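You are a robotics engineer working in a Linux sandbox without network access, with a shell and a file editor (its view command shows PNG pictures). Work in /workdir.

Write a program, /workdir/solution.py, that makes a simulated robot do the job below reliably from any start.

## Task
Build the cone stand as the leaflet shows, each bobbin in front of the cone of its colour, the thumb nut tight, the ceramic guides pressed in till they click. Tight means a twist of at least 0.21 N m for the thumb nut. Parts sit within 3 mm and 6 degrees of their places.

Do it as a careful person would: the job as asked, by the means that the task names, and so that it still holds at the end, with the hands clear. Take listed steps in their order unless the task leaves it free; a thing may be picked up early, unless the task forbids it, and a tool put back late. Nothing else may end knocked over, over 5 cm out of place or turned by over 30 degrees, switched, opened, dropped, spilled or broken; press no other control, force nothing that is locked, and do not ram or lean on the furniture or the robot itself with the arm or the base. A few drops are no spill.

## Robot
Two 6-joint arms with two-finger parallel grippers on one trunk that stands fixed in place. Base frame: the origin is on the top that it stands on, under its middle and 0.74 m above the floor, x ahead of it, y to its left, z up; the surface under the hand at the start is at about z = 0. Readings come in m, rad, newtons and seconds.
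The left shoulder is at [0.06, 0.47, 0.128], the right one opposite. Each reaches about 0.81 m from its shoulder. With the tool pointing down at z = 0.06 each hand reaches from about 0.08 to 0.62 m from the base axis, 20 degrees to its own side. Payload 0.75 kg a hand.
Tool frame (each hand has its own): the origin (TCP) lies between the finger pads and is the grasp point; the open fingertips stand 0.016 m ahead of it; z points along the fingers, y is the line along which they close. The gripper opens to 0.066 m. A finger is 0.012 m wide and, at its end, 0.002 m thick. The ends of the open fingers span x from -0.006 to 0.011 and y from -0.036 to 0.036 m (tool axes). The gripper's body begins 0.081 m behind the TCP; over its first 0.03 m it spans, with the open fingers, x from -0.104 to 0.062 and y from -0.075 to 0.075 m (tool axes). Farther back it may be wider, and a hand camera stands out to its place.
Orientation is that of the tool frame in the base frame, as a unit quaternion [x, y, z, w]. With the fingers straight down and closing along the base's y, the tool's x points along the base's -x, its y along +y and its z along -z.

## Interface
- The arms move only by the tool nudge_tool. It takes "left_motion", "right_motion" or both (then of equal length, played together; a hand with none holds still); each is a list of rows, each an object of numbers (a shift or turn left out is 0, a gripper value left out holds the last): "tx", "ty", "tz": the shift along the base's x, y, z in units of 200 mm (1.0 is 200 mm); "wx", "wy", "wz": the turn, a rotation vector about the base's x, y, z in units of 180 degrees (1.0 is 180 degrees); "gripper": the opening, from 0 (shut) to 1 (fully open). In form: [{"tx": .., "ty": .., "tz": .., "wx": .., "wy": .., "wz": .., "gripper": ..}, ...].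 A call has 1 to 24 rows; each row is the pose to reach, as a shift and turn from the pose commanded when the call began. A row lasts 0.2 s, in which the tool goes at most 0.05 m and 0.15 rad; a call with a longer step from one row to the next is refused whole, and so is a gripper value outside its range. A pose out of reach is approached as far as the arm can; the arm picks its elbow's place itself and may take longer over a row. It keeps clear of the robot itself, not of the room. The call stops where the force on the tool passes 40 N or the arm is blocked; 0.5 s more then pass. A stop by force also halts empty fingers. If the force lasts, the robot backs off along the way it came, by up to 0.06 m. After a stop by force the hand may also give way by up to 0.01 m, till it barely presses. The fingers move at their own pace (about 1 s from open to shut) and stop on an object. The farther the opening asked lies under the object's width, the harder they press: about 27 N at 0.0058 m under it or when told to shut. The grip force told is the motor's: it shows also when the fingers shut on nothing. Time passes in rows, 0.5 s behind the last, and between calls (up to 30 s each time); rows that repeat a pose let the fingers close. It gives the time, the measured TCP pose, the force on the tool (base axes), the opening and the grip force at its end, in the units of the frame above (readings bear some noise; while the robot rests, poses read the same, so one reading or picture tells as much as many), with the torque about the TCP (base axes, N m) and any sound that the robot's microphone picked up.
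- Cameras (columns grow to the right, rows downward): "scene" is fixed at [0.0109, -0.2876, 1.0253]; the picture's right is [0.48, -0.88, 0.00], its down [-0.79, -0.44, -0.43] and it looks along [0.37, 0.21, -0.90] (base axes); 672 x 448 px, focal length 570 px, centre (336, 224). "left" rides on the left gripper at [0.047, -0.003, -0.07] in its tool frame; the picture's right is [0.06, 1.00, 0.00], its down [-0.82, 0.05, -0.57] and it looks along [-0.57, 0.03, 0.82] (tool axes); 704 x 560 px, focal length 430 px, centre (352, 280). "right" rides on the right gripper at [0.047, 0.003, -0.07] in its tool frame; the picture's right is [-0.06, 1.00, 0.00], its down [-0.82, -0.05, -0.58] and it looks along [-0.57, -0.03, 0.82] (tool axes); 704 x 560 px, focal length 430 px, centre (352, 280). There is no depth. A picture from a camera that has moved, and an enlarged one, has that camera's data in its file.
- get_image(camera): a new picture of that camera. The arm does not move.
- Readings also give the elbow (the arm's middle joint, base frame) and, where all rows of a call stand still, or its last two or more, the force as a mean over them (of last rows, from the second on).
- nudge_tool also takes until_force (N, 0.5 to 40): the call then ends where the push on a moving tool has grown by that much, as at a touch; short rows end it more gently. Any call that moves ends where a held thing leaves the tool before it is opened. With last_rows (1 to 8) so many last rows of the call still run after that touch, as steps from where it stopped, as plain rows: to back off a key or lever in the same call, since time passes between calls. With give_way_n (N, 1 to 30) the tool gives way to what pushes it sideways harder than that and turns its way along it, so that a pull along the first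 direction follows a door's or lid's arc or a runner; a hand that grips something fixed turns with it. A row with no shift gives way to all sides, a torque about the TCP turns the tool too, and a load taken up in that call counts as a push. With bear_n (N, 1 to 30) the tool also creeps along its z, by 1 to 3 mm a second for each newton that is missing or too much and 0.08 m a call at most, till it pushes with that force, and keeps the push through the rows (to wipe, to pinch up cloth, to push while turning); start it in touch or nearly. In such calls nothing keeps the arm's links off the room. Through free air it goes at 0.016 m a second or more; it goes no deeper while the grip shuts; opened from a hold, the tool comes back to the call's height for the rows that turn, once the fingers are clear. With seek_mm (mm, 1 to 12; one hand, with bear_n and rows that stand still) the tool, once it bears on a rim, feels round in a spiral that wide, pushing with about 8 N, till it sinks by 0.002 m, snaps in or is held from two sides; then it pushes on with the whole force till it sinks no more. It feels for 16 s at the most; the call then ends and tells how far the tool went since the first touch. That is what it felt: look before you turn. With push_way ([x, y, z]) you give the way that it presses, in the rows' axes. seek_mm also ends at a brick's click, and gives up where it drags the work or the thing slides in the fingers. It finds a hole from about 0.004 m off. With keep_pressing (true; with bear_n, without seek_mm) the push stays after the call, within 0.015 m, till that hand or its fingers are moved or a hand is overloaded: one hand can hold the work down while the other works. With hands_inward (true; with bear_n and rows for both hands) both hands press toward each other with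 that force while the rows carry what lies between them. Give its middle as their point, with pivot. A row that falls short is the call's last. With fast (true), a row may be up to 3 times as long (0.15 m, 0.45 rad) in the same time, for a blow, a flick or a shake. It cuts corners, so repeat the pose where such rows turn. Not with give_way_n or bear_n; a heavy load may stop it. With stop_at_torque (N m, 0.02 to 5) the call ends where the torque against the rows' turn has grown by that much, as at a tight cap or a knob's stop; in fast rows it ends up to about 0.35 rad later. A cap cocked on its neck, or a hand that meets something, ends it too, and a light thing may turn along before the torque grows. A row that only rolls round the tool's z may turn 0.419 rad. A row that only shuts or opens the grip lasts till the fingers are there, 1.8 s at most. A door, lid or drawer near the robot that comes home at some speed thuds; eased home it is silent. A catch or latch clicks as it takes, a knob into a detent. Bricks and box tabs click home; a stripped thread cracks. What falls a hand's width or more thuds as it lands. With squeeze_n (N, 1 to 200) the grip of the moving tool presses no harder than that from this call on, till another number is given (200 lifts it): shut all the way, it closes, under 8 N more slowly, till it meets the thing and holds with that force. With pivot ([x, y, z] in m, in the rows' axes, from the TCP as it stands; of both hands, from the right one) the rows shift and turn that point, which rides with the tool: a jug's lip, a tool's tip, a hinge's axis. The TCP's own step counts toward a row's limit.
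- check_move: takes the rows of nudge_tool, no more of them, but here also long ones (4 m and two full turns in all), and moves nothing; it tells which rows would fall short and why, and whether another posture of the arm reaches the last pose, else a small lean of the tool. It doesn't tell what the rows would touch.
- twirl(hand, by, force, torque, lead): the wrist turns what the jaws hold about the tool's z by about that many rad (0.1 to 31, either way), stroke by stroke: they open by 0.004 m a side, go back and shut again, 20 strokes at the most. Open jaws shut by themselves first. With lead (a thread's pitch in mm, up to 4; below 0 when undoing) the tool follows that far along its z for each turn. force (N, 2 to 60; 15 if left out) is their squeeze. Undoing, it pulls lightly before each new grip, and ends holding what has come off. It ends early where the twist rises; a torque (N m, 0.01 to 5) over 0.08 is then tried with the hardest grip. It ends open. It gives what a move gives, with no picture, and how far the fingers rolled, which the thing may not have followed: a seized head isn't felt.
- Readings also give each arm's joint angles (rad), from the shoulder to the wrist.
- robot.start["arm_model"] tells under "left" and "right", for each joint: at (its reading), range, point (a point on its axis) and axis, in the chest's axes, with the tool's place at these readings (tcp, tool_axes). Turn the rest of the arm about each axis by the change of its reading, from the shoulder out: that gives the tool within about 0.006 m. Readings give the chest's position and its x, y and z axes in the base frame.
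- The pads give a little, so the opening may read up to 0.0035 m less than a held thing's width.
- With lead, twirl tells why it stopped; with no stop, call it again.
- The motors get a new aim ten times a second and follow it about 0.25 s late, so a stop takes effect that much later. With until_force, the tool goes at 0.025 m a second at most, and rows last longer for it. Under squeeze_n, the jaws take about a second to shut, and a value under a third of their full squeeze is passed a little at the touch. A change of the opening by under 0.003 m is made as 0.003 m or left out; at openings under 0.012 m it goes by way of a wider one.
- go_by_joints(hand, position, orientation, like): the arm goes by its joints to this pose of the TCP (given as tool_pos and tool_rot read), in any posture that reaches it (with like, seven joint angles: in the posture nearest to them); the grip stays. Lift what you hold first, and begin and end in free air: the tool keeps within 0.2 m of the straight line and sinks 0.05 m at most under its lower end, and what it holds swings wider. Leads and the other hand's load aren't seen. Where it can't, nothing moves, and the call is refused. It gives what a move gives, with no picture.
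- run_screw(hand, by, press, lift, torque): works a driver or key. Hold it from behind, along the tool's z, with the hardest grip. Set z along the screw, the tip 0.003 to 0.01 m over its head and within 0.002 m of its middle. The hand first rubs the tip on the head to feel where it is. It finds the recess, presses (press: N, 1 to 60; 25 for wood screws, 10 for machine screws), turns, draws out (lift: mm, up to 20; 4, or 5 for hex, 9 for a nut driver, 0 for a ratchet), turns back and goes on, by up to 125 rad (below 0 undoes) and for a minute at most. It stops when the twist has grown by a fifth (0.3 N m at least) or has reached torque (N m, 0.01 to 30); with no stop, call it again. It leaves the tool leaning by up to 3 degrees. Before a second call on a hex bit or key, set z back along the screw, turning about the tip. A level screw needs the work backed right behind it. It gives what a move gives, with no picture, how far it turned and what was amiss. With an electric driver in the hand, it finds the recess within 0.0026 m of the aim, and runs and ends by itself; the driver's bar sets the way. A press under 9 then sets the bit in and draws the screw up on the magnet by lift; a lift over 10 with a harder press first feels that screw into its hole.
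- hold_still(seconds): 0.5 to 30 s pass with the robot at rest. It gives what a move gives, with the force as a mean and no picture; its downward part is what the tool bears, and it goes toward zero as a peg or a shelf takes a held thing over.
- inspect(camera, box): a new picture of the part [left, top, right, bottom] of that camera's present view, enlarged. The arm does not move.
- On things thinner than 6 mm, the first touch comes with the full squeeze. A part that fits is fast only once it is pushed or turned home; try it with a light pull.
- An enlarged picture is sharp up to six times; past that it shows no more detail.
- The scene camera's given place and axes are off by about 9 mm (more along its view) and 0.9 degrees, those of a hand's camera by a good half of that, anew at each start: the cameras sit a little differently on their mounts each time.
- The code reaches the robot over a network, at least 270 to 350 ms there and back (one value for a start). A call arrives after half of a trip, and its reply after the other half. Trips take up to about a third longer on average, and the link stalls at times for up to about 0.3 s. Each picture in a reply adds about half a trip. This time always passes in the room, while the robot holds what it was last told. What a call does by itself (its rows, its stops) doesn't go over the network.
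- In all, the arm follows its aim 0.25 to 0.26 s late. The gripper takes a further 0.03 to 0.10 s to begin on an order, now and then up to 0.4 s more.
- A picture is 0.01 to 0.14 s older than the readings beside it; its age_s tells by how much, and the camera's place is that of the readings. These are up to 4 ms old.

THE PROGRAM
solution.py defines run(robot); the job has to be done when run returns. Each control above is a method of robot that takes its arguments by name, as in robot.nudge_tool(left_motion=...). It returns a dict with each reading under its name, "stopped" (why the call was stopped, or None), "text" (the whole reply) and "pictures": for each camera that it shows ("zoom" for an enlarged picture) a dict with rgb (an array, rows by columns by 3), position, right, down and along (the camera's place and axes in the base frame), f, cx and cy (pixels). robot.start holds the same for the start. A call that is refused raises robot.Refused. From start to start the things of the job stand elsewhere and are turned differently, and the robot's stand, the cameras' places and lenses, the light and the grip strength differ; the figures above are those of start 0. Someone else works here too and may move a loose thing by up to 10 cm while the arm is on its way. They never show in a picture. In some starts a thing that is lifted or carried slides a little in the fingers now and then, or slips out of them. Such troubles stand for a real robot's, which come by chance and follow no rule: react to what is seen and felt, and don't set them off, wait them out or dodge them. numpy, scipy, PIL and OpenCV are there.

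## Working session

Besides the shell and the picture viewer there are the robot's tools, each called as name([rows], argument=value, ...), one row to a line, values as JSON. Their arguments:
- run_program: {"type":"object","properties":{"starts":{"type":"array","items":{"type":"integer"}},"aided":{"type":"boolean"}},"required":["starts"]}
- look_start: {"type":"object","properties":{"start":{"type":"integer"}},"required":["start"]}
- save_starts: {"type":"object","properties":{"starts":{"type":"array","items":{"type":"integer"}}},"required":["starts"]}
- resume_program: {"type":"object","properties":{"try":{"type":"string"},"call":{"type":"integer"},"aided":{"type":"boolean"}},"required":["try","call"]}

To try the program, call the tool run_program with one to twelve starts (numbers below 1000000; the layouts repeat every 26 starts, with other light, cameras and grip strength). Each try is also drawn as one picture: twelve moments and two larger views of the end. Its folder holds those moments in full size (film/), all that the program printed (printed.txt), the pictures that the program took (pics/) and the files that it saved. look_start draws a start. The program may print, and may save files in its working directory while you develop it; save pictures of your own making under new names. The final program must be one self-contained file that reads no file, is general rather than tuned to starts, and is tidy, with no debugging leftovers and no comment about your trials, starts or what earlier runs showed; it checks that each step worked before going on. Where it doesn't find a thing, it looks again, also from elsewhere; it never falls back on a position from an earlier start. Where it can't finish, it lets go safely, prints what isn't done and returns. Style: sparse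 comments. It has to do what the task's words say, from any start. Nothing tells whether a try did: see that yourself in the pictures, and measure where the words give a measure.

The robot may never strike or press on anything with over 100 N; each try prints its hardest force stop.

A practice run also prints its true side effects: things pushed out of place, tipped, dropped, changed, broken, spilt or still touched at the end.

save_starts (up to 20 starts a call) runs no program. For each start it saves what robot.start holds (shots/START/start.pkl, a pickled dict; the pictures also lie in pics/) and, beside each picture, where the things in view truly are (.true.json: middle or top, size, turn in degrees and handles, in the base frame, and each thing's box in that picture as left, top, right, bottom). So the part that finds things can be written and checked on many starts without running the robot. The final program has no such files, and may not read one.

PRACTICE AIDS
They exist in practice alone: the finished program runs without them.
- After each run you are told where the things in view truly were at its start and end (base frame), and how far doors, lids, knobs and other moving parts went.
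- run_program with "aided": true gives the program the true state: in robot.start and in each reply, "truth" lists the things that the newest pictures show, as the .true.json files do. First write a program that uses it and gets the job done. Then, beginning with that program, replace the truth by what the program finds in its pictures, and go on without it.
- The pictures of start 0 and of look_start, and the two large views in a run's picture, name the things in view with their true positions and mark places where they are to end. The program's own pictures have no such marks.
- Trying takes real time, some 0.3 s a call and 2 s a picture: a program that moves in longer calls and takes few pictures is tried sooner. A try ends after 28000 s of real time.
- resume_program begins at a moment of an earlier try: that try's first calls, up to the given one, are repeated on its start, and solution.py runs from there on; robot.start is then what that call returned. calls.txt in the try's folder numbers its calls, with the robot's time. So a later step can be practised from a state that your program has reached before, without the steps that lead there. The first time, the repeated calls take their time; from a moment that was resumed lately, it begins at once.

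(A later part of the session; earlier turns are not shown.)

View /workdir/v/a.png

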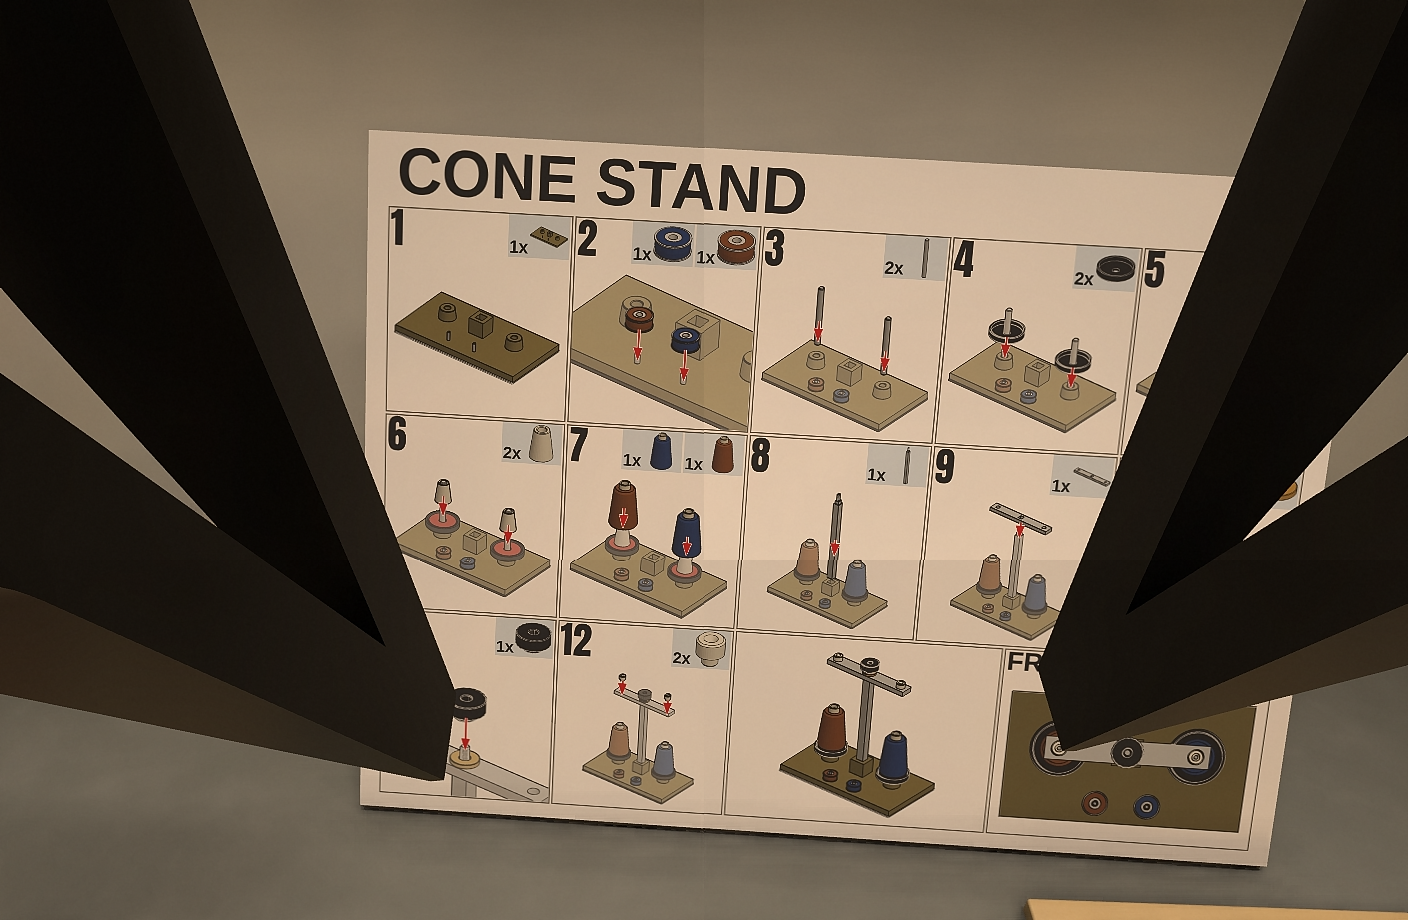

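```bash
cd /workdir; mkdir -p dev; cat > dev/xl.py <<'E'
"""exploration helpers"""
import numpy as np, pickle, os, time
from scipy.spatial.transform import Rotation as Rot
def Rz(a): return Rot.from_rotvec([0,0,a]).as_matrix()
def Ry(a): return Rot.from_rotvec([0,a,0]).as_matrix()
DOWN=np.diag([-1.,1,-1])
def ori(yaw=0,tilt=0):
    """yaw: heading of -tool x; tilt>0: fingers lean toward heading"""
    return Rz(np.radians(yaw))@Ry(-np.radians(tilt))@DOWN
class X:
    def __init__(s,robot):
        s.r=robot; s.last=robot.start; s.log=[]; s.pics=[]
        s.cmd={h:s.pose(h) for h in('left','right')}
    def pose(s,h):
        return np.array(s.last[h+'_tool_pos']),Rot.from_quat(s.last[h+'_tool_rot']).as_matrix()
    def note(s,r,tag=''):
        if 'left_tool_pos' in r: s.last=r
        s.log.append((tag,{k:v for k,v in r.items() if k not in('pictures','text')},{h:(c[0].copy(),c[1].copy()) for h,c in s.cmd.items()}))
        return r
    def go(s,h,p=None,R=None,grip=None,lin=0.04,ang=0.12,hold=0,**kw):
        p0,R0=s.cmd[h]
        p=p0 if p is None else np.array(p,float); R=R0 if R is None else R
        dp=p-p0; rv=Rot.from_matrix(R@R0.T).as_rotvec()
        N=int(max(1,np.ceil(np.linalg.norm(dp)/lin),np.ceil(np.linalg.norm(rv)/ang)))
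        k=0
        while k<N:
            n=min(N-k,24-hold)
            rows=[]
            for i in list(range(1,n+1))+[n]*hold:
                f=i/N
                d=dict(zip(('tx','ty','tz','wx','wy','wz'),map(float,np.r_[dp*f/.2,rv*f/np.pi])))
                if grip is not None: d['gripper']=float(grip)
                rows.append(d)
            k+=n
            r=s.r.nudge_tool(**{h+'_motion':rows},**kw)
            s.cmd[h]=(p0+dp*k/N,Rot.from_rotvec(rv*k/N).as_matrix()@R0)
            s.note(r,'go')
            if r['stopped']:
                print('STOP',r['stopped']); s.cmd[h]=s.pose(h); break
        return r
    def still(s,t=0.5):
        return s.note(s.r.hold_still(seconds=t),'still')
    def pic(s,cam,box=None,tag=''):
        r=s.r.get_image(camera=cam) if box is None else s.r.inspect(camera=cam,box=[int(b) for b in box])
        p=dict(list(r['pictures'].values())[0]); p['cam']=cam; p['tag']=tag; p['truth']=r.get('truth'); p['zoom']=box
        p['read']={k:v for k,v in s.last.items() if k not in('pictures','text','truth')}
        s.pics.append(p); return p
    def look(s,h,target,dist,yaw,tilt,side=0.0):
        """put camera so that target is at dist, in the upper middle of the view"""
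        R=ori(yaw,tilt); d=R@np.array([-np.sin(.35),0,np.cos(.35)])
        cam=np.array(target)-d*dist
        return cam-R@np.array([.047,0,-.07]),R
    def save(s):
        pickle.dump(dict(log=s.log,pics=s.pics,model=s.r.start.get('arm_model')),open('data.pkl','wb'))
    def show(s,h,tag=''):
        p,R=s.pose(h); c=s.cmd[h]
        print(tag,'t',s.last['t'],'p',np.round(p,4),'err mm',np.round((p-c[0])*1e3,1),'deg',np.round(np.degrees(Rot.from_matrix(R@c[1].T).as_rotvec()),1),'F',s.last[h+'_ft_force'],'T',s.last[h+'_torque'],'open',s.last[h+'_opening'],s.last[h+'_grip_force'])
def proj(p,X):
    d=np.asarray(X)-p['position']; z=d@p['along']
    return np.array([p['cx']+p['f']*(d@p['right'])/z,p['cy']+p['f']*(d@p['down'])/z])
E
cat > solution.py <<'E'
import sys; sys.path.insert(0,'/workdir/dev')
from xl import *
def quad(x,h,tag):
    x.still(1.0)
    x.pic(h,tag=tag)
    for b in ([60,0,353,233],[351,0,644,233]):
        x.pic(h,b,tag=tag)
def run(robot):
    x=X(robot)
    x.go('left',[0.25,0.25,0.25],ori(0))
    h='right'
    for tag,tg,d,yaw,tilt in [('base_top',(0.331,-0.147,0.01),0.3,30,-10),('base_a',(0.331,-0.147,0.02),0.22,60,25),('base_b',(0.331,-0.147,0.02),0.22,110,35),
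            ('tray_top',(0.38,-0.40,0.01),0.36,0,-10),('tray_a',(0.38,-0.38,0.02),0.22,-30,20),('tray_b',(0.32,-0.40,0.02),0.2,0,15)]:
        p,R=x.look(h,tg,d,yaw,tilt)
        x.go(h,[*x.cmd[h][0][:2],max(p[2],x.cmd[h][0][2])]); x.go(h,[*p[:2],x.cmd[h][0][2]],R); x.go(h,p,R); x.show(h,tag); quad(x,h,tag)
    x.go(h,[0.25,-0.3,0.25],ori(0))
    h='left'
    for tag,tg,d,yaw,tilt in [('l_top',(0.35,0.14,0.01),0.36,-10,-10),('l_a',(0.28,0.2,0.02),0.22,-30,25),('l_b',(0.28,0.08,0.02),0.22,-40,30)]:
        p,R=x.look(h,tg,d,yaw,tilt)
        x.go(h,[*x.cmd[h][0][:2],max(p[2],x.cmd[h][0][2])]); x.go(h,[*p[:2],x.cmd[h][0][2]],R); x.go(h,p,R); x.show(h,tag); quad(x,h,tag)
    x.save()
E
```

```text
(no output)
```

run_program(starts=[0])

```text
start 0: the program ran to its end; ended at 77 s after 65 calls; force stops 0; side effects: none; picture: runs/005_start0/film.png
truly, at the start (base frame, m): cone stand base middle [0.331, -0.147, 0.021], turned 31.0 degrees; square mast middle [0.448, -0.493, 0.121], turned -92.0 degrees; spindle middle [0.331, 0.044, 0.062], turned 81.0 degrees; cone dish middle [0.358, 0.217, 0.015], turned 81.0 degrees; felt pad middle [0.261, 0.127, 0.02], turned 81.0 degrees; cone holder middle [0.26, 0.252, 0.027], turned 110.0 degrees; brown thread cone middle [0.428, 0.115, 0.05], turned 81.0 degrees; large brown bobbin middle [0.391, -0.52, 0.015], turned 176.0 degrees; spindle middle [0.411, 0.031, 0.062], turned 81.0 degrees; cone dish middle [0.344, 0.128, 0.015], turned 81.0 degrees; felt pad middle [0.25, 0.05, 0.02], turned 81.0 degrees; cone holder middle [0.275, 0.192, 0.027], turned 81.0 degrees; blue thread cone middle [0.442, 0.204, 0.05], turned 81.0 degrees; large blue bobbin middle [0.375, -0.45, 0.015], turned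 88.0 degrees; guide arm middle [0.301, -0.418, 0.022], turned -92.0 degrees; thick washer middle [0.446, -0.418, 0.019], turned 88.0 degrees
truly, at the end (base frame, m): cone stand base middle [0.331, -0.147, 0.021], turned 31.0 degrees; square mast middle [0.448, -0.493, 0.121], turned -92.0 degrees; spindle middle [0.331, 0.044, 0.062], turned 81.0 degrees; cone dish middle [0.358, 0.217, 0.015], turned 81.0 degrees; felt pad middle [0.261, 0.127, 0.02], turned 81.0 degrees; brown thread cone middle [0.428, 0.115, 0.05], turned 81.0 degrees; large brown bobbin middle [0.391, -0.52, 0.015], turned 176.0 degrees; spindle middle [0.411, 0.031, 0.062], turned 81.0 degrees; cone dish middle [0.344, 0.128, 0.015], turned 81.0 degrees; felt pad middle [0.25, 0.05, 0.02], turned 81.0 degrees; cone holder middle [0.275, 0.192, 0.027], turned 81.0 degrees; blue thread cone middle [0.442, 0.204, 0.05], turned 81.0 degrees; large blue bobbin middle [0.375, -0.45, 0.015], turned 88.0 degrees; guide arm middle [0.301, -0.418, 0.022], turned -92.0 degrees; thick washer middle [0.446, -0.418, 0.019], turned 88.0 degrees; thumb nut middle [0.449, -0.348, 0.018], turned 88.0 degrees
base_top t 6.1 p [ 0.3151 -0.1521  0.2184] err mm [-0.1  4.  -9.9] deg [-0.9  1.4 -0.5] F [5.5, 7.1, 2.6] T [-0.08, 0.08, -0.02] open 0.0661 0.0
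base_a t 14.3 p [ 0.2852 -0.2242  0.1406] err mm [-4.  -4.9  8.8] deg [0.6 0.4 0.3] F [-0.4, 1.9, 2.9] T [-0.07, 0.09, 0.03] open 0.0661 0.1
base_b t 22.4 p [ 0.3652 -0.2439  0.1214] err mm [-0.6 -1.4  5.8] deg [0.2 1.  0.7] F [0.9, 0.4, 2.4] T [-0.05, 0.11, 0.15] open 0.0661 0.1
tray_top t 33.0 p [ 0.3505 -0.4004  0.2902] err mm [-0.8 -0.4  2.8] deg [ 0.7 -0.   0.2] F [-4.7, -1.1, -5.0] T [0.06, -0.17, 0.01] open 0.0661 0.0
tray_a t 41.4 p [ 0.3147 -0.3442  0.1454] err mm [-1.7 -0.9  6.7] deg [ 0.4 -0.7  0.2] F [-0.3, 1.1, 3.3] T [-0.04, 0.1, -0.03] open 0.0661 0.1
tray_b t 48.9 p [ 0.2664 -0.4002  0.1329] err mm [-2.2 -0.2  4.6] deg [0.5 0.1 0.1] F [3.1, 0.2, 2.7] T [-0.05, 0.16, 0.0] open 0.0661 0.1
l_top t 57.9 p [0.3207 0.1474 0.2908] err mm [-1.   2.4  3.4] deg [-0.4 -0.2  0.6] F [-5.9, 7.0, -4.4] T [-0.02, -0.07, 0.03] open 0.0661 0.1
l_a t 66.5 p [0.2043 0.2441 0.1447] err mm [-3.4  2.3 12.9] deg [-1.3  0.1 -0.1] F [0.9, 0.8, 4.0] T [0.12, 0.05, 0.03] open 0.0661 0.1
l_b t 73.6 p [0.2043 0.1423 0.1355] err mm [-4.5  2.5 11.4] deg [-1.1  0.2 -0.6] F [0.0, 0.1, 2.5] T [0.21, 0.06, 0.07] open 0.0661 0.0
```

```bash
cd /workdir; cat > dev/mont.py <<'E'
import sys,pickle,cv2,numpy as np
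d=pickle.load(open(sys.argv[1]+'/data.pkl','rb'))
idx=[int(i) for i in sys.argv[2].split(',')]
nc=int(sys.argv[3]) if len(sys.argv)>3 else 2
g=float(sys.argv[4]) if len(sys.argv)>4 else 1
ims=[]
for i in idx:
    p=d['pics'][i]; im=p['rgb'][:,:,::-1]
    if p['cam']!='scene': im=im[::-1,::-1]
    im=(255*(im/255.)**g).astype(np.uint8)
    c=np.zeros((560,704,3),np.uint8); c[:im.shape[0],:im.shape[1]]=im[:560,:704]
    cv2.putText(c,f"{i} {p['tag']}",(5,20),0,.6,(0,255,0),1); ims.append(c)
while len(ims)%nc: ims.append(ims[0]*0)
cv2.imwrite('v/a.png',np.vstack([np.hstack(ims[i:i+nc]) for i in range(0,len(ims),nc)]))
E
python3 dev/mont.py runs/005_start0 0,3,5,4,8,7
```

```text
(no output)
```

View /workdir/v/a.png

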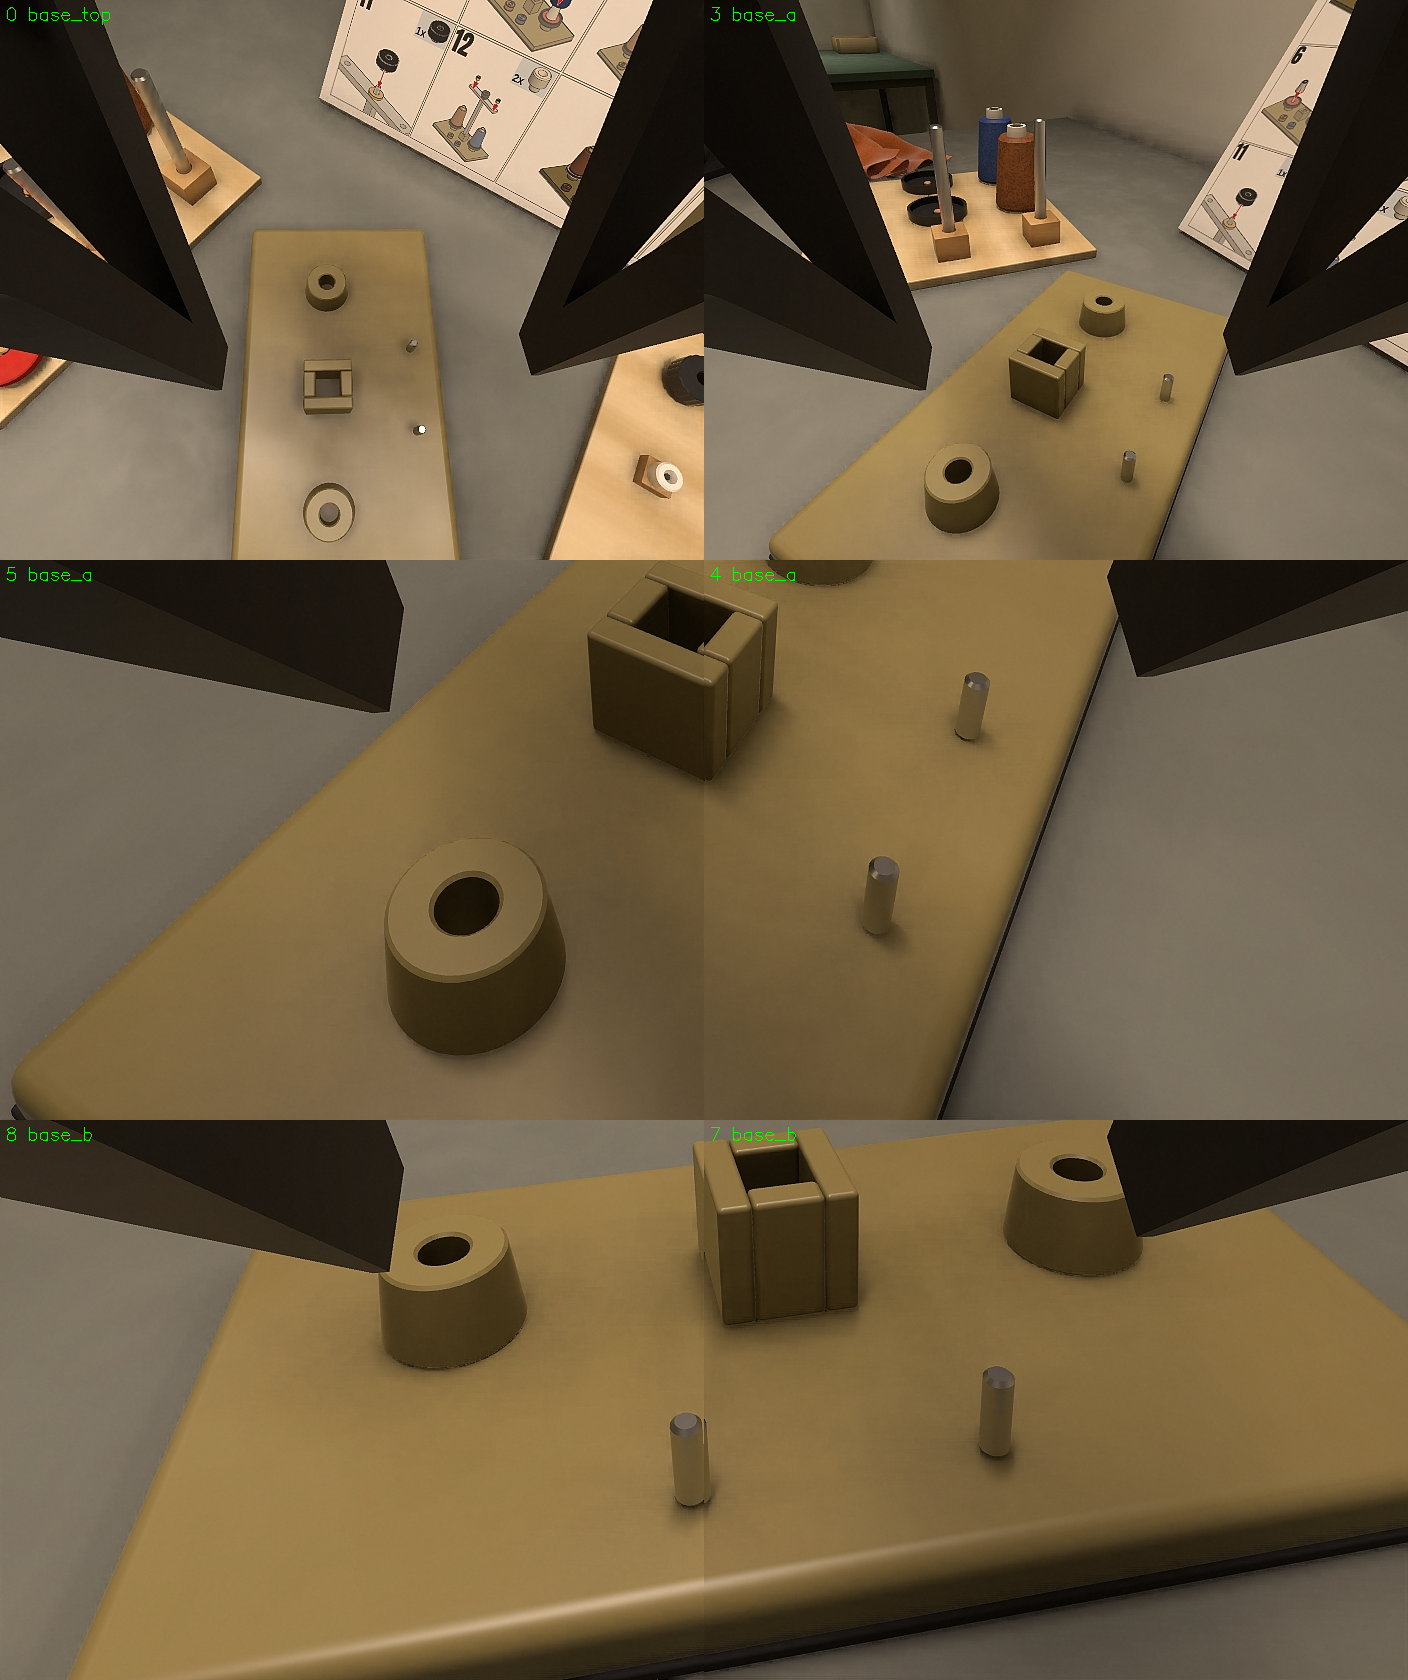

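```bash
cd /workdir; python3 dev/mont.py runs/005_start0 9,12,14,13,17,16; cp v/a.png v/b.png;  python3 dev/mont.py runs/005_start0 18,21,23,22,26,25 2 0.7
```

```text
(no output)
```

View /workdir/v/b.png

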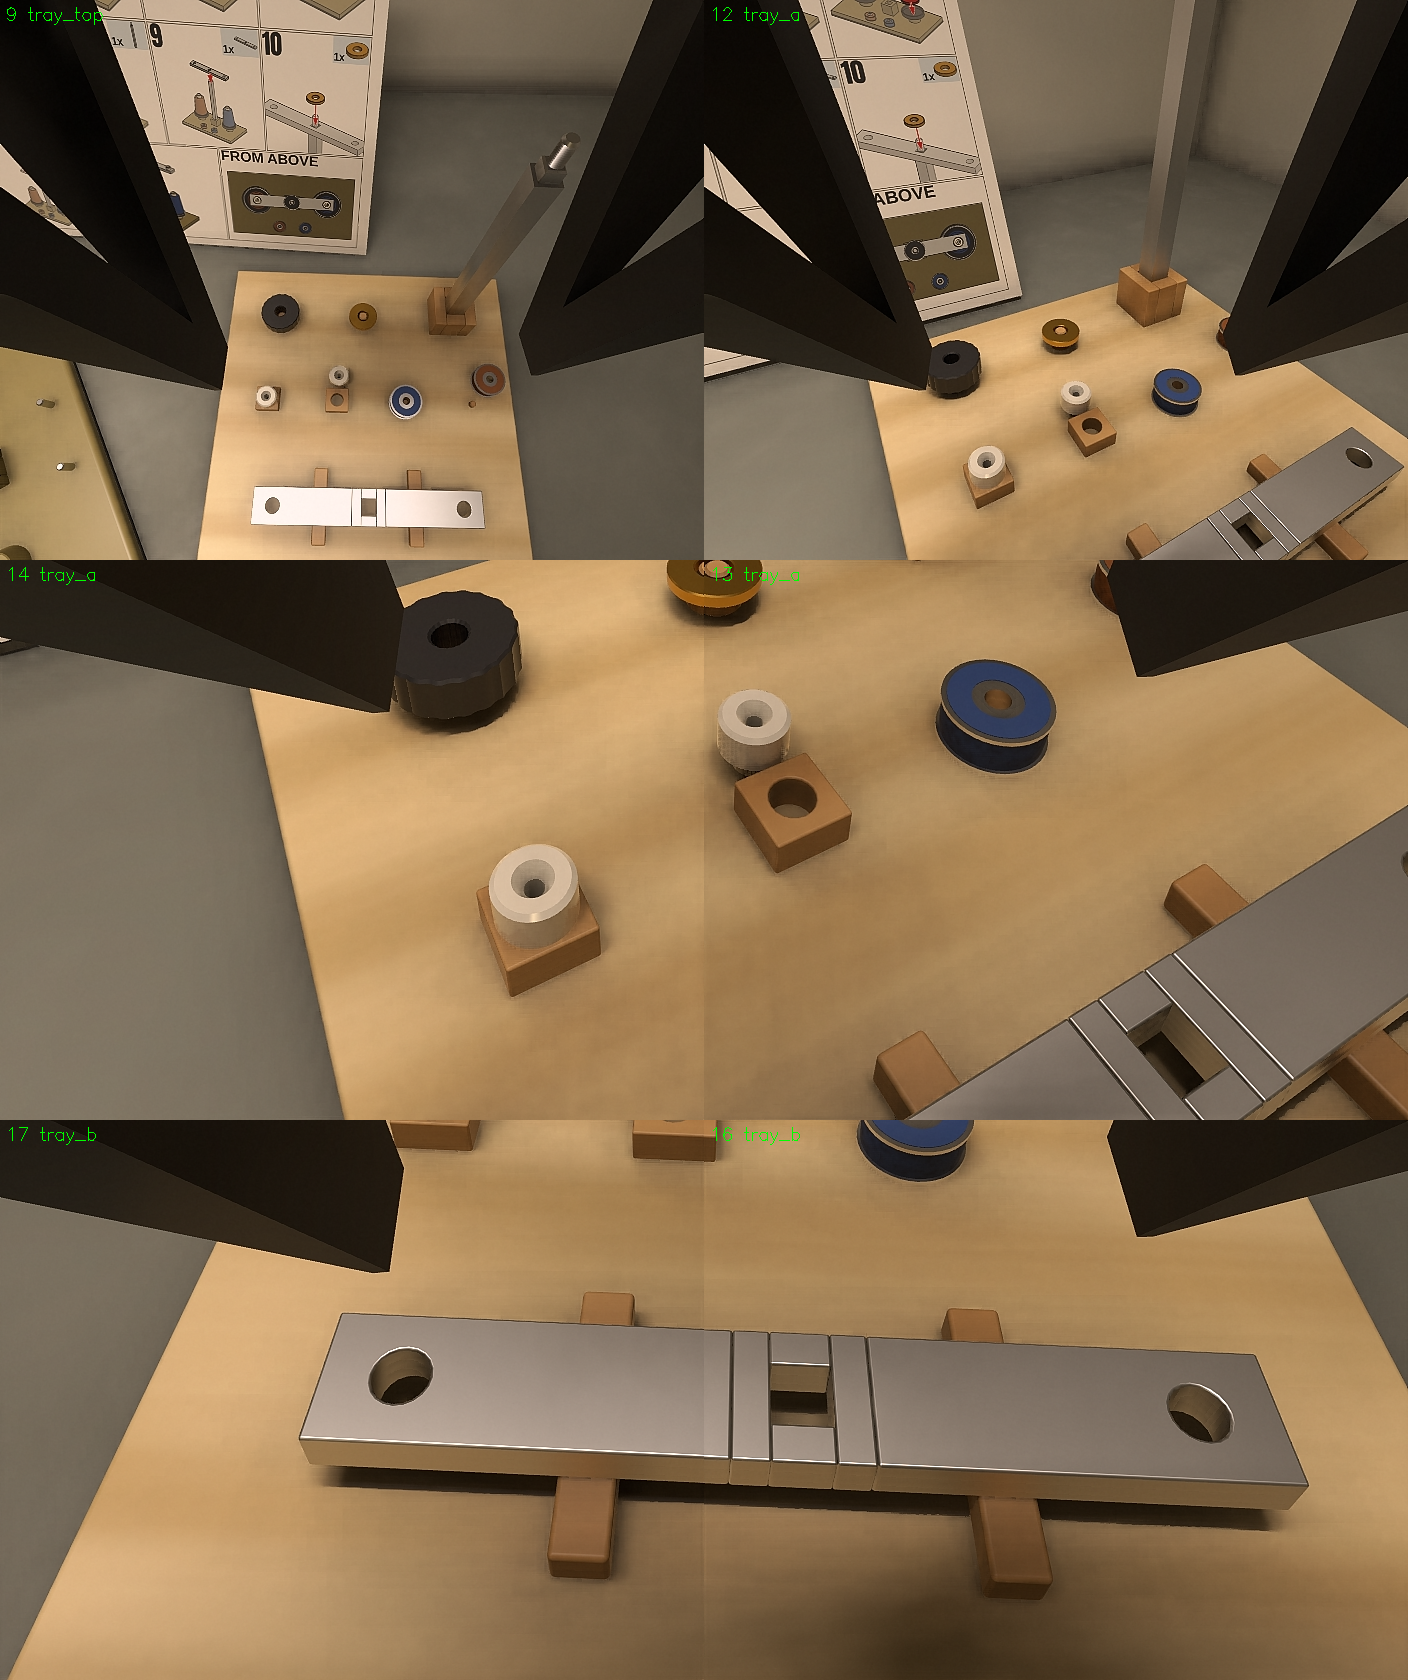

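View /workdir/v/a.png

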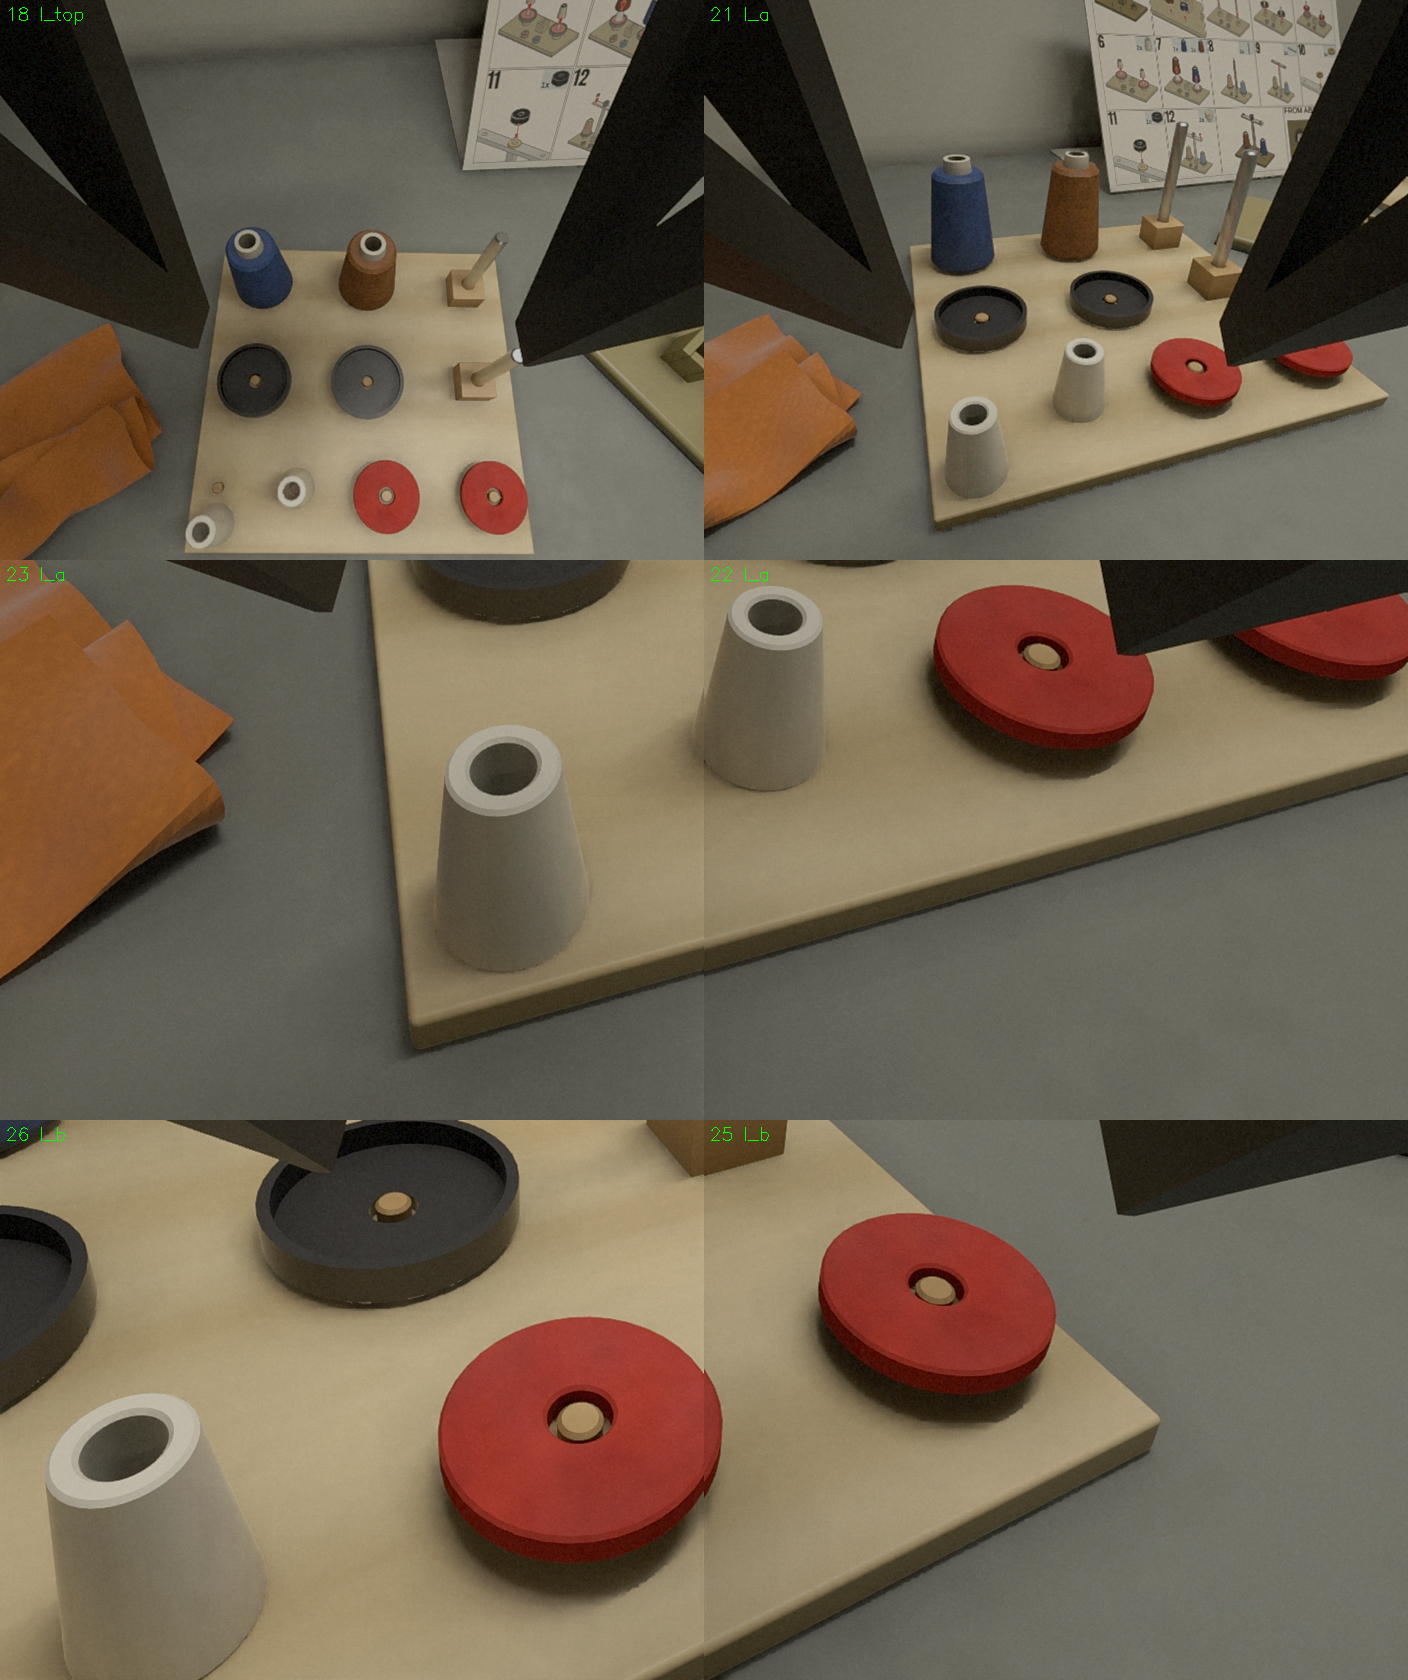

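```bash
cd /workdir
mkdir -p src; cat > src/a_geom.py <<'E'
"""Builds the cone stand with two arms, steering by model fits in the hand cameras."""
import cv2
import numpy as np
from scipy.spatial.transform import Rotation

MM = 1e-3
DEG = np.pi / 180
EX, EY, EZ = np.eye(3)


# ---------------------------------------------------------------- poses

def unit(v):
    return v / np.maximum(np.linalg.norm(v, axis=-1, keepdims=True), 1e-12)


def norm(v):
    return float(np.linalg.norm(v))


def wrap(a, period=2 * np.pi):
    return (a + period / 2) % period - period / 2


def rot(v):
    return cv2.Rodrigues(np.array(v, float))[0]


def rotvec(R):
    return Rotation.from_matrix(R).as_rotvec()


def pose(p=(0, 0, 0), R=None):
    T = np.eye(4)
    T[:3, 3] = p
    if R is not None:
        T[:3, :3] = R
    return T


def inv(T):
    return pose(-T[:3, :3].T @ T[:3, 3], T[:3, :3].T)


def apply(T, P):
    return np.asarray(P) @ T[:3, :3].T + T[:3, 3]


def shifted(T, d):
    """Shifts by d[:3] and turns by d[3:] about the pose's own origin, in the outer axes."""
    return pose(T[:3, 3] + d[:3], rot(d[3:]) @ T[:3, :3])


def gap(A, B):
    """The step that takes B to A."""
    return np.r_[A[:3, 3] - B[:3, 3], rotvec(A[:3, :3] @ B[:3, :3].T)]


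def flat_pose(x, y, z, yaw=0.0):
    return pose((x, y, z), rot(EZ * yaw))


def yaw_of(T):
    return float(np.arctan2(T[1, 0], T[0, 0]))


def turn_onto(a, b):
    axis = np.cross(a, b)
    angle = np.arctan2(norm(axis), a @ b)
    if norm(axis) < 1e-9:
        axis = np.cross(a, EX if abs(a[0]) < 0.9 else EY)
    return rot(unit(axis) * angle)


def angle_between(a, b):
    return float(np.arctan2(norm(np.cross(a, b)), a @ b))


# ---------------------------------------------------------------- solids

class Lathe:
    """A solid of revolution about z. Profile rows are (radius, height, edge weight) in mm, run anticlockwise."""

    def __init__(self, profile, at=(0, 0, 0)):
        rows = np.array(profile, float)
        self.r, self.z, self.weight = rows[:, 0] * MM, rows[:, 1] * MM, rows[:, 2]
        self.at = np.array(at, float) * MM
        self.dr, self.dz = np.roll(self.r, -1) - self.r, np.roll(self.z, -1) - self.z
        self.centre = self.at + EZ * (self.z.max() + self.z.min()) / 2
        self.radius = np.hypot(self.r.max(), np.ptp(self.z) / 2)

    def edges(self, eye, step):
        eye = eye - self.at
        out = []
        for r, z, w in zip(self.r, self.z, self.weight):
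            if w > 0:
                a = np.linspace(0, 2 * np.pi, int(np.clip(2 * np.pi * r / step, 14, 72)), endpoint=False)
                c, s, o = np.cos(a), np.sin(a), np.ones_like(a)
                out.append(np.c_[r * c, r * s, z * o, -s, c, 0 * o, w * o])
        away, bearing = np.hypot(eye[0], eye[1]), np.arctan2(eye[1], eye[0])
        for r, z, dr, dz in zip(self.r, self.z, self.dr, self.dz):
            if dz < 2.5 * MM:
                continue
            cosine = (r + dr / dz * (eye[2] - z)) / max(away, 1e-9)
            if abs(cosine) < 0.97:
                n = int(np.clip(dz / step, 1, 40))
                t = (np.arange(n) + 0.5) / n
                for a in (bearing + np.arccos(cosine), bearing - np.arccos(cosine)):
                    c, s = np.cos(a), np.sin(a)
                    along = unit(np.array([dr * c, dr * s, dz]))
                    out.append(np.c_[(r + dr * t) * c, (r + dr * t) * s, z + dz * t, np.tile(along, (n, 1)), np.ones(n)])
        out = np.vstack(out) if out else np.zeros((0, 7))
        out[:, :3] += self.at
        return out

    def hit(self, eye, D):
        """For rays eye + t D: the least t at which they meet the solid."""
        e = eye - self.at
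        a2, b2, c2 = (D[:, :2] ** 2).sum(1)[:, None], (D[:, :2] @ e[:2])[:, None], e[:2] @ e[:2]
        dz = D[:, 2:3]
        steep = np.abs(self.dz) > 1e-6
        k = self.dr[steep] / self.dz[steep]
        r0 = self.r[steep] + k * (e[2] - self.z[steep])
        a, b, c = a2 - (k * dz) ** 2, b2 - r0 * k * dz, c2 - r0 ** 2
        best = np.full(len(D), np.inf)
        with np.errstate(all='ignore'):
            root = np.sqrt(b * b - a * c)
            for t in ((-b - root) / a, (-b + root) / a):
                s = (e[2] + t * dz - self.z[steep]) / self.dz[steep]
                best = np.minimum(best, np.where((s >= 0) & (s <= 1) & (t > 0), t, np.inf).min(1))
            if not steep.all():
                t = (self.z[~steep] - e[2]) / dz
                s = (np.sqrt(a2 * t * t + 2 * b2 * t + c2) - self.r[~steep]) / self.dr[~steep]
                best = np.minimum(best, np.where((s >= 0) & (s <= 1) & (t > 0), t, np.inf).min(1))
        return best


class Box:
    """A block with rounded edges, in mm. Weights are those of its outline, its inner creases and its foot."""

    def __init__(self, low, high, rounding=0.0, weights=(1, 0.5, 0.5)):
        low, high = np.array(low, float) * MM, np.array(high, float) * MM
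        self.centre, self.half = (low + high) / 2, (high - low) / 2
        self.rounding, self.weights = rounding * MM, weights
        self.radius = norm(self.half)

    def edges(self, eye, step):
        eye = eye - self.centre
        core = self.half - self.rounding
        out = [np.zeros((0, 7))]
        for k in range(3):
            i, j = (k + 1) % 3, (k + 2) % 3
            if core[k] < 1.2 * MM:
                continue
            n = int(np.clip(2 * core[k] / step, 1, 40))
            for si in (-1, 1):
                for sj in (-1, 1):
                    u, v = si * eye[i] - core[i], sj * eye[j] - core[j]
                    faces = int(u > self.rounding) + int(v > self.rounding)
                    if faces == 0:
                        continue
                    foot = (i == 2 and si < 0) or (j == 2 and sj < 0)
                    w = self.weights[2 if foot else faces - 1]
                    if w == 0:
                        continue
                    normal = unit(np.array([1.0, 1.0] if faces == 2 else [abs(v), abs(u)]))
                    rows = np.zeros((n, 7))
                    rows[:, k] = ((np.arange(n) + 0.5) / n * 2 - 1) * core[k]
                    rows[:, i] = si * (core[i] + self.rounding * normal[0])
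                    rows[:, j] = sj * (core[j] + self.rounding * normal[1])
                    rows[:, 3 + k], rows[:, 6] = 1, w
                    out.append(rows)
        out = np.vstack(out)
        out[:, :3] += self.centre
        return out

    def hit(self, eye, D):
        half = self.half - 0.45 * self.rounding
        with np.errstate(all='ignore'):
            a, b = (self.centre - half - eye) / D, (self.centre + half - eye) / D
        near, far = np.minimum(a, b).max(1), np.maximum(a, b).min(1)
        return np.where((near < far) & (near > 0), near, np.inf)


class Shape:
    def __init__(self, *solids, marks=()):
        self.solids, self.marks = solids, marks
        self.centre = np.mean([s.centre for s in solids], 0)
        self.radius = max(norm(s.centre - self.centre) + s.radius for s in solids)

    def edges(self, eye, depth_step):
        return np.vstack([s.edges(eye, depth_step * norm(eye - s.centre)) for s in self.solids + tuple(self.marks)])

    def hit(self, eye, D):
        best = np.full(len(D), np.inf)
        length2 = (D * D).sum(1)
        for s in self.solids:
            c = s.centre - eye
            close = np.flatnonzero(c @ c - (D @ c) ** 2 / length2 < s.radius ** 2)
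            if len(close):
                best[close] = np.minimum(best[close], s.hit(eye, D[close]))
        return best
E
cat > dev/fk.py <<'E'
import sys,pickle,numpy as np
sys.path.insert(0,'/workdir/src')
from a_geom import *
d=pickle.load(open('runs/005_start0/data.pkl','rb'))
for h in ('left','right'):
    m=d['model'][h]
    idx=[0,1,3,4,5,6]
    at=np.array(m['at'])[idx]; P=np.array(m['point'])[idx]+[0,0,0.128]; A=np.array(m['axis'])[idx]
    T0=pose(np.array(m['tcp'])+[0,0,.128],np.array(m['tool_axes']).T)
    def fk(q,full=False):
        T=np.eye(4); o=[]
        for p,a,dq in zip(P,A,q-at):
            o.append((apply(T,p),T[:3,:3]@a))
            R=rot(unit(a)*dq); T=T@pose(p-R@p,R)
        return (T@T0,o) if full else T@T0
    T,o=fk(np.zeros(6),True); print(h,np.round(T,4)); print(np.round(o,4).reshape(6,6))
    for tag,r,c in d['log'][::4]:
        q=np.array(r[h+'_joint angles'])[idx]
        Tr=pose(r[h+'_tool_pos'],Rotation.from_quat(r[h+'_tool_rot']).as_matrix())
        g=gap(fk(q),Tr); print(np.round(g[:3]*1e3,1),np.round(g[3:]/DEG,2),end=' | ')
    print()
E
python3 dev/fk.py
```

```text
left [[ 1.000e+00  8.000e-04 -8.000e-04  1.194e-01]
 [-8.000e-04  1.000e+00  0.000e+00  4.700e-01]
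 [ 8.000e-04 -0.000e+00  1.000e+00  9.278e-01]
 [ 0.000e+00  0.000e+00  0.000e+00  1.000e+00]]
[[ 6.000e-02  4.700e-01  8.000e-02  0.000e+00  0.000e+00 -1.000e+00]
 [ 6.000e-02  4.700e-01  1.280e-01 -1.000e-04  1.000e+00  0.000e+00]
 [ 1.195e-01  4.700e-01  4.280e-01 -1.000e-04  1.000e+00  0.000e+00]
 [ 1.195e-01  4.700e-01  6.281e-01  0.000e+00  0.000e+00 -1.000e+00]
 [ 1.196e-01  4.700e-01  7.281e-01  0.000e+00  1.000e+00  0.000e+00]
 [ 1.196e-01  4.699e-01  8.328e-01  0.000e+00 -0.000e+00 -1.000e+00]]
[0.  0.1 0. ] [-0.06 -0.06 -0.08] | [ 0.2  0.  -0. ] [-0.07 -0.1  -0.02] | [ 0.  -0.2  0.2] [-0.03 -0.06 -0.02] | [-0.1 -0.2 -0.2] [-0.03 -0.06 -0.02] | [0.2 0.2 0.2] [-0.05 -0.06 -0.02] | [0.5 0.2 0.4] [-0.13 -0.02  0.09] | [ 0.6 -0.   0.1] [-0.02 -0.02  0.09] | [ 0.2  0.2 -0.5] [ 0.07 -0.03 -0.12] | [-0.2  0.1 -0.3] [ 0.02 -0.01 -0.08] | [ 0.1  0.2 -0. ] [-0.03  0.05  0.02] | 
right [[ 1.000e+00 -7.000e-04 -9.000e-04  1.193e-01]
 [ 8.000e-04  1.000e+00 -0.000e+00 -4.701e-01]
 [ 9.000e-04  0.000e+00  1.000e+00  9.279e-01]
 [ 0.000e+00  0.000e+00  0.000e+00  1.000e+00]]
[[ 6.000e-02 -4.700e-01  8.000e-02  0.000e+00  0.000e+00  1.000e+00]
 [ 6.000e-02 -4.700e-01  1.280e-01 -0.000e+00  1.000e+00  0.000e+00]
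 [ 1.195e-01 -4.700e-01  4.280e-01 -0.000e+00  1.000e+00  0.000e+00]
 [ 1.195e-01 -4.700e-01  6.281e-01 -1.000e-04 -0.000e+00  1.000e+00]
 [ 1.194e-01 -4.700e-01  7.280e-01 -1.000e-04  1.000e+00  1.000e-04]
 [ 1.194e-01 -4.701e-01  8.328e-01 -1.000e-04 -0.000e+00  1.000e+00]]
[ 0.2 -0.2  0.2] [ 0.01  0.04 -0.01] | [ 0.3 -0.  -0.1] [-0.12 -0.02 -0.03] | [-0.1 -0.1 -0.5] [-0.   -0.01  0.06] | [ 0.  -0.   0.3] [-0.09 -0.08  0.  ] | [-0.1 -0.1 -0.4] [-0.03  0.02  0.08] | [ 0.4 -0.1  0.2] [ 0.03 -0.02 -0.  ] | [0.1 0.1 0.1] [ 0.06 -0.    0.07] | [-0.  -0.3 -0.1] [-0.08  0.03 -0.09] | [-0.1 -0.2 -0.2] [-0.07  0.11 -0.03] | [-0.  -0.2 -0. ] [-0.03  0.07 -0.03] | 
```

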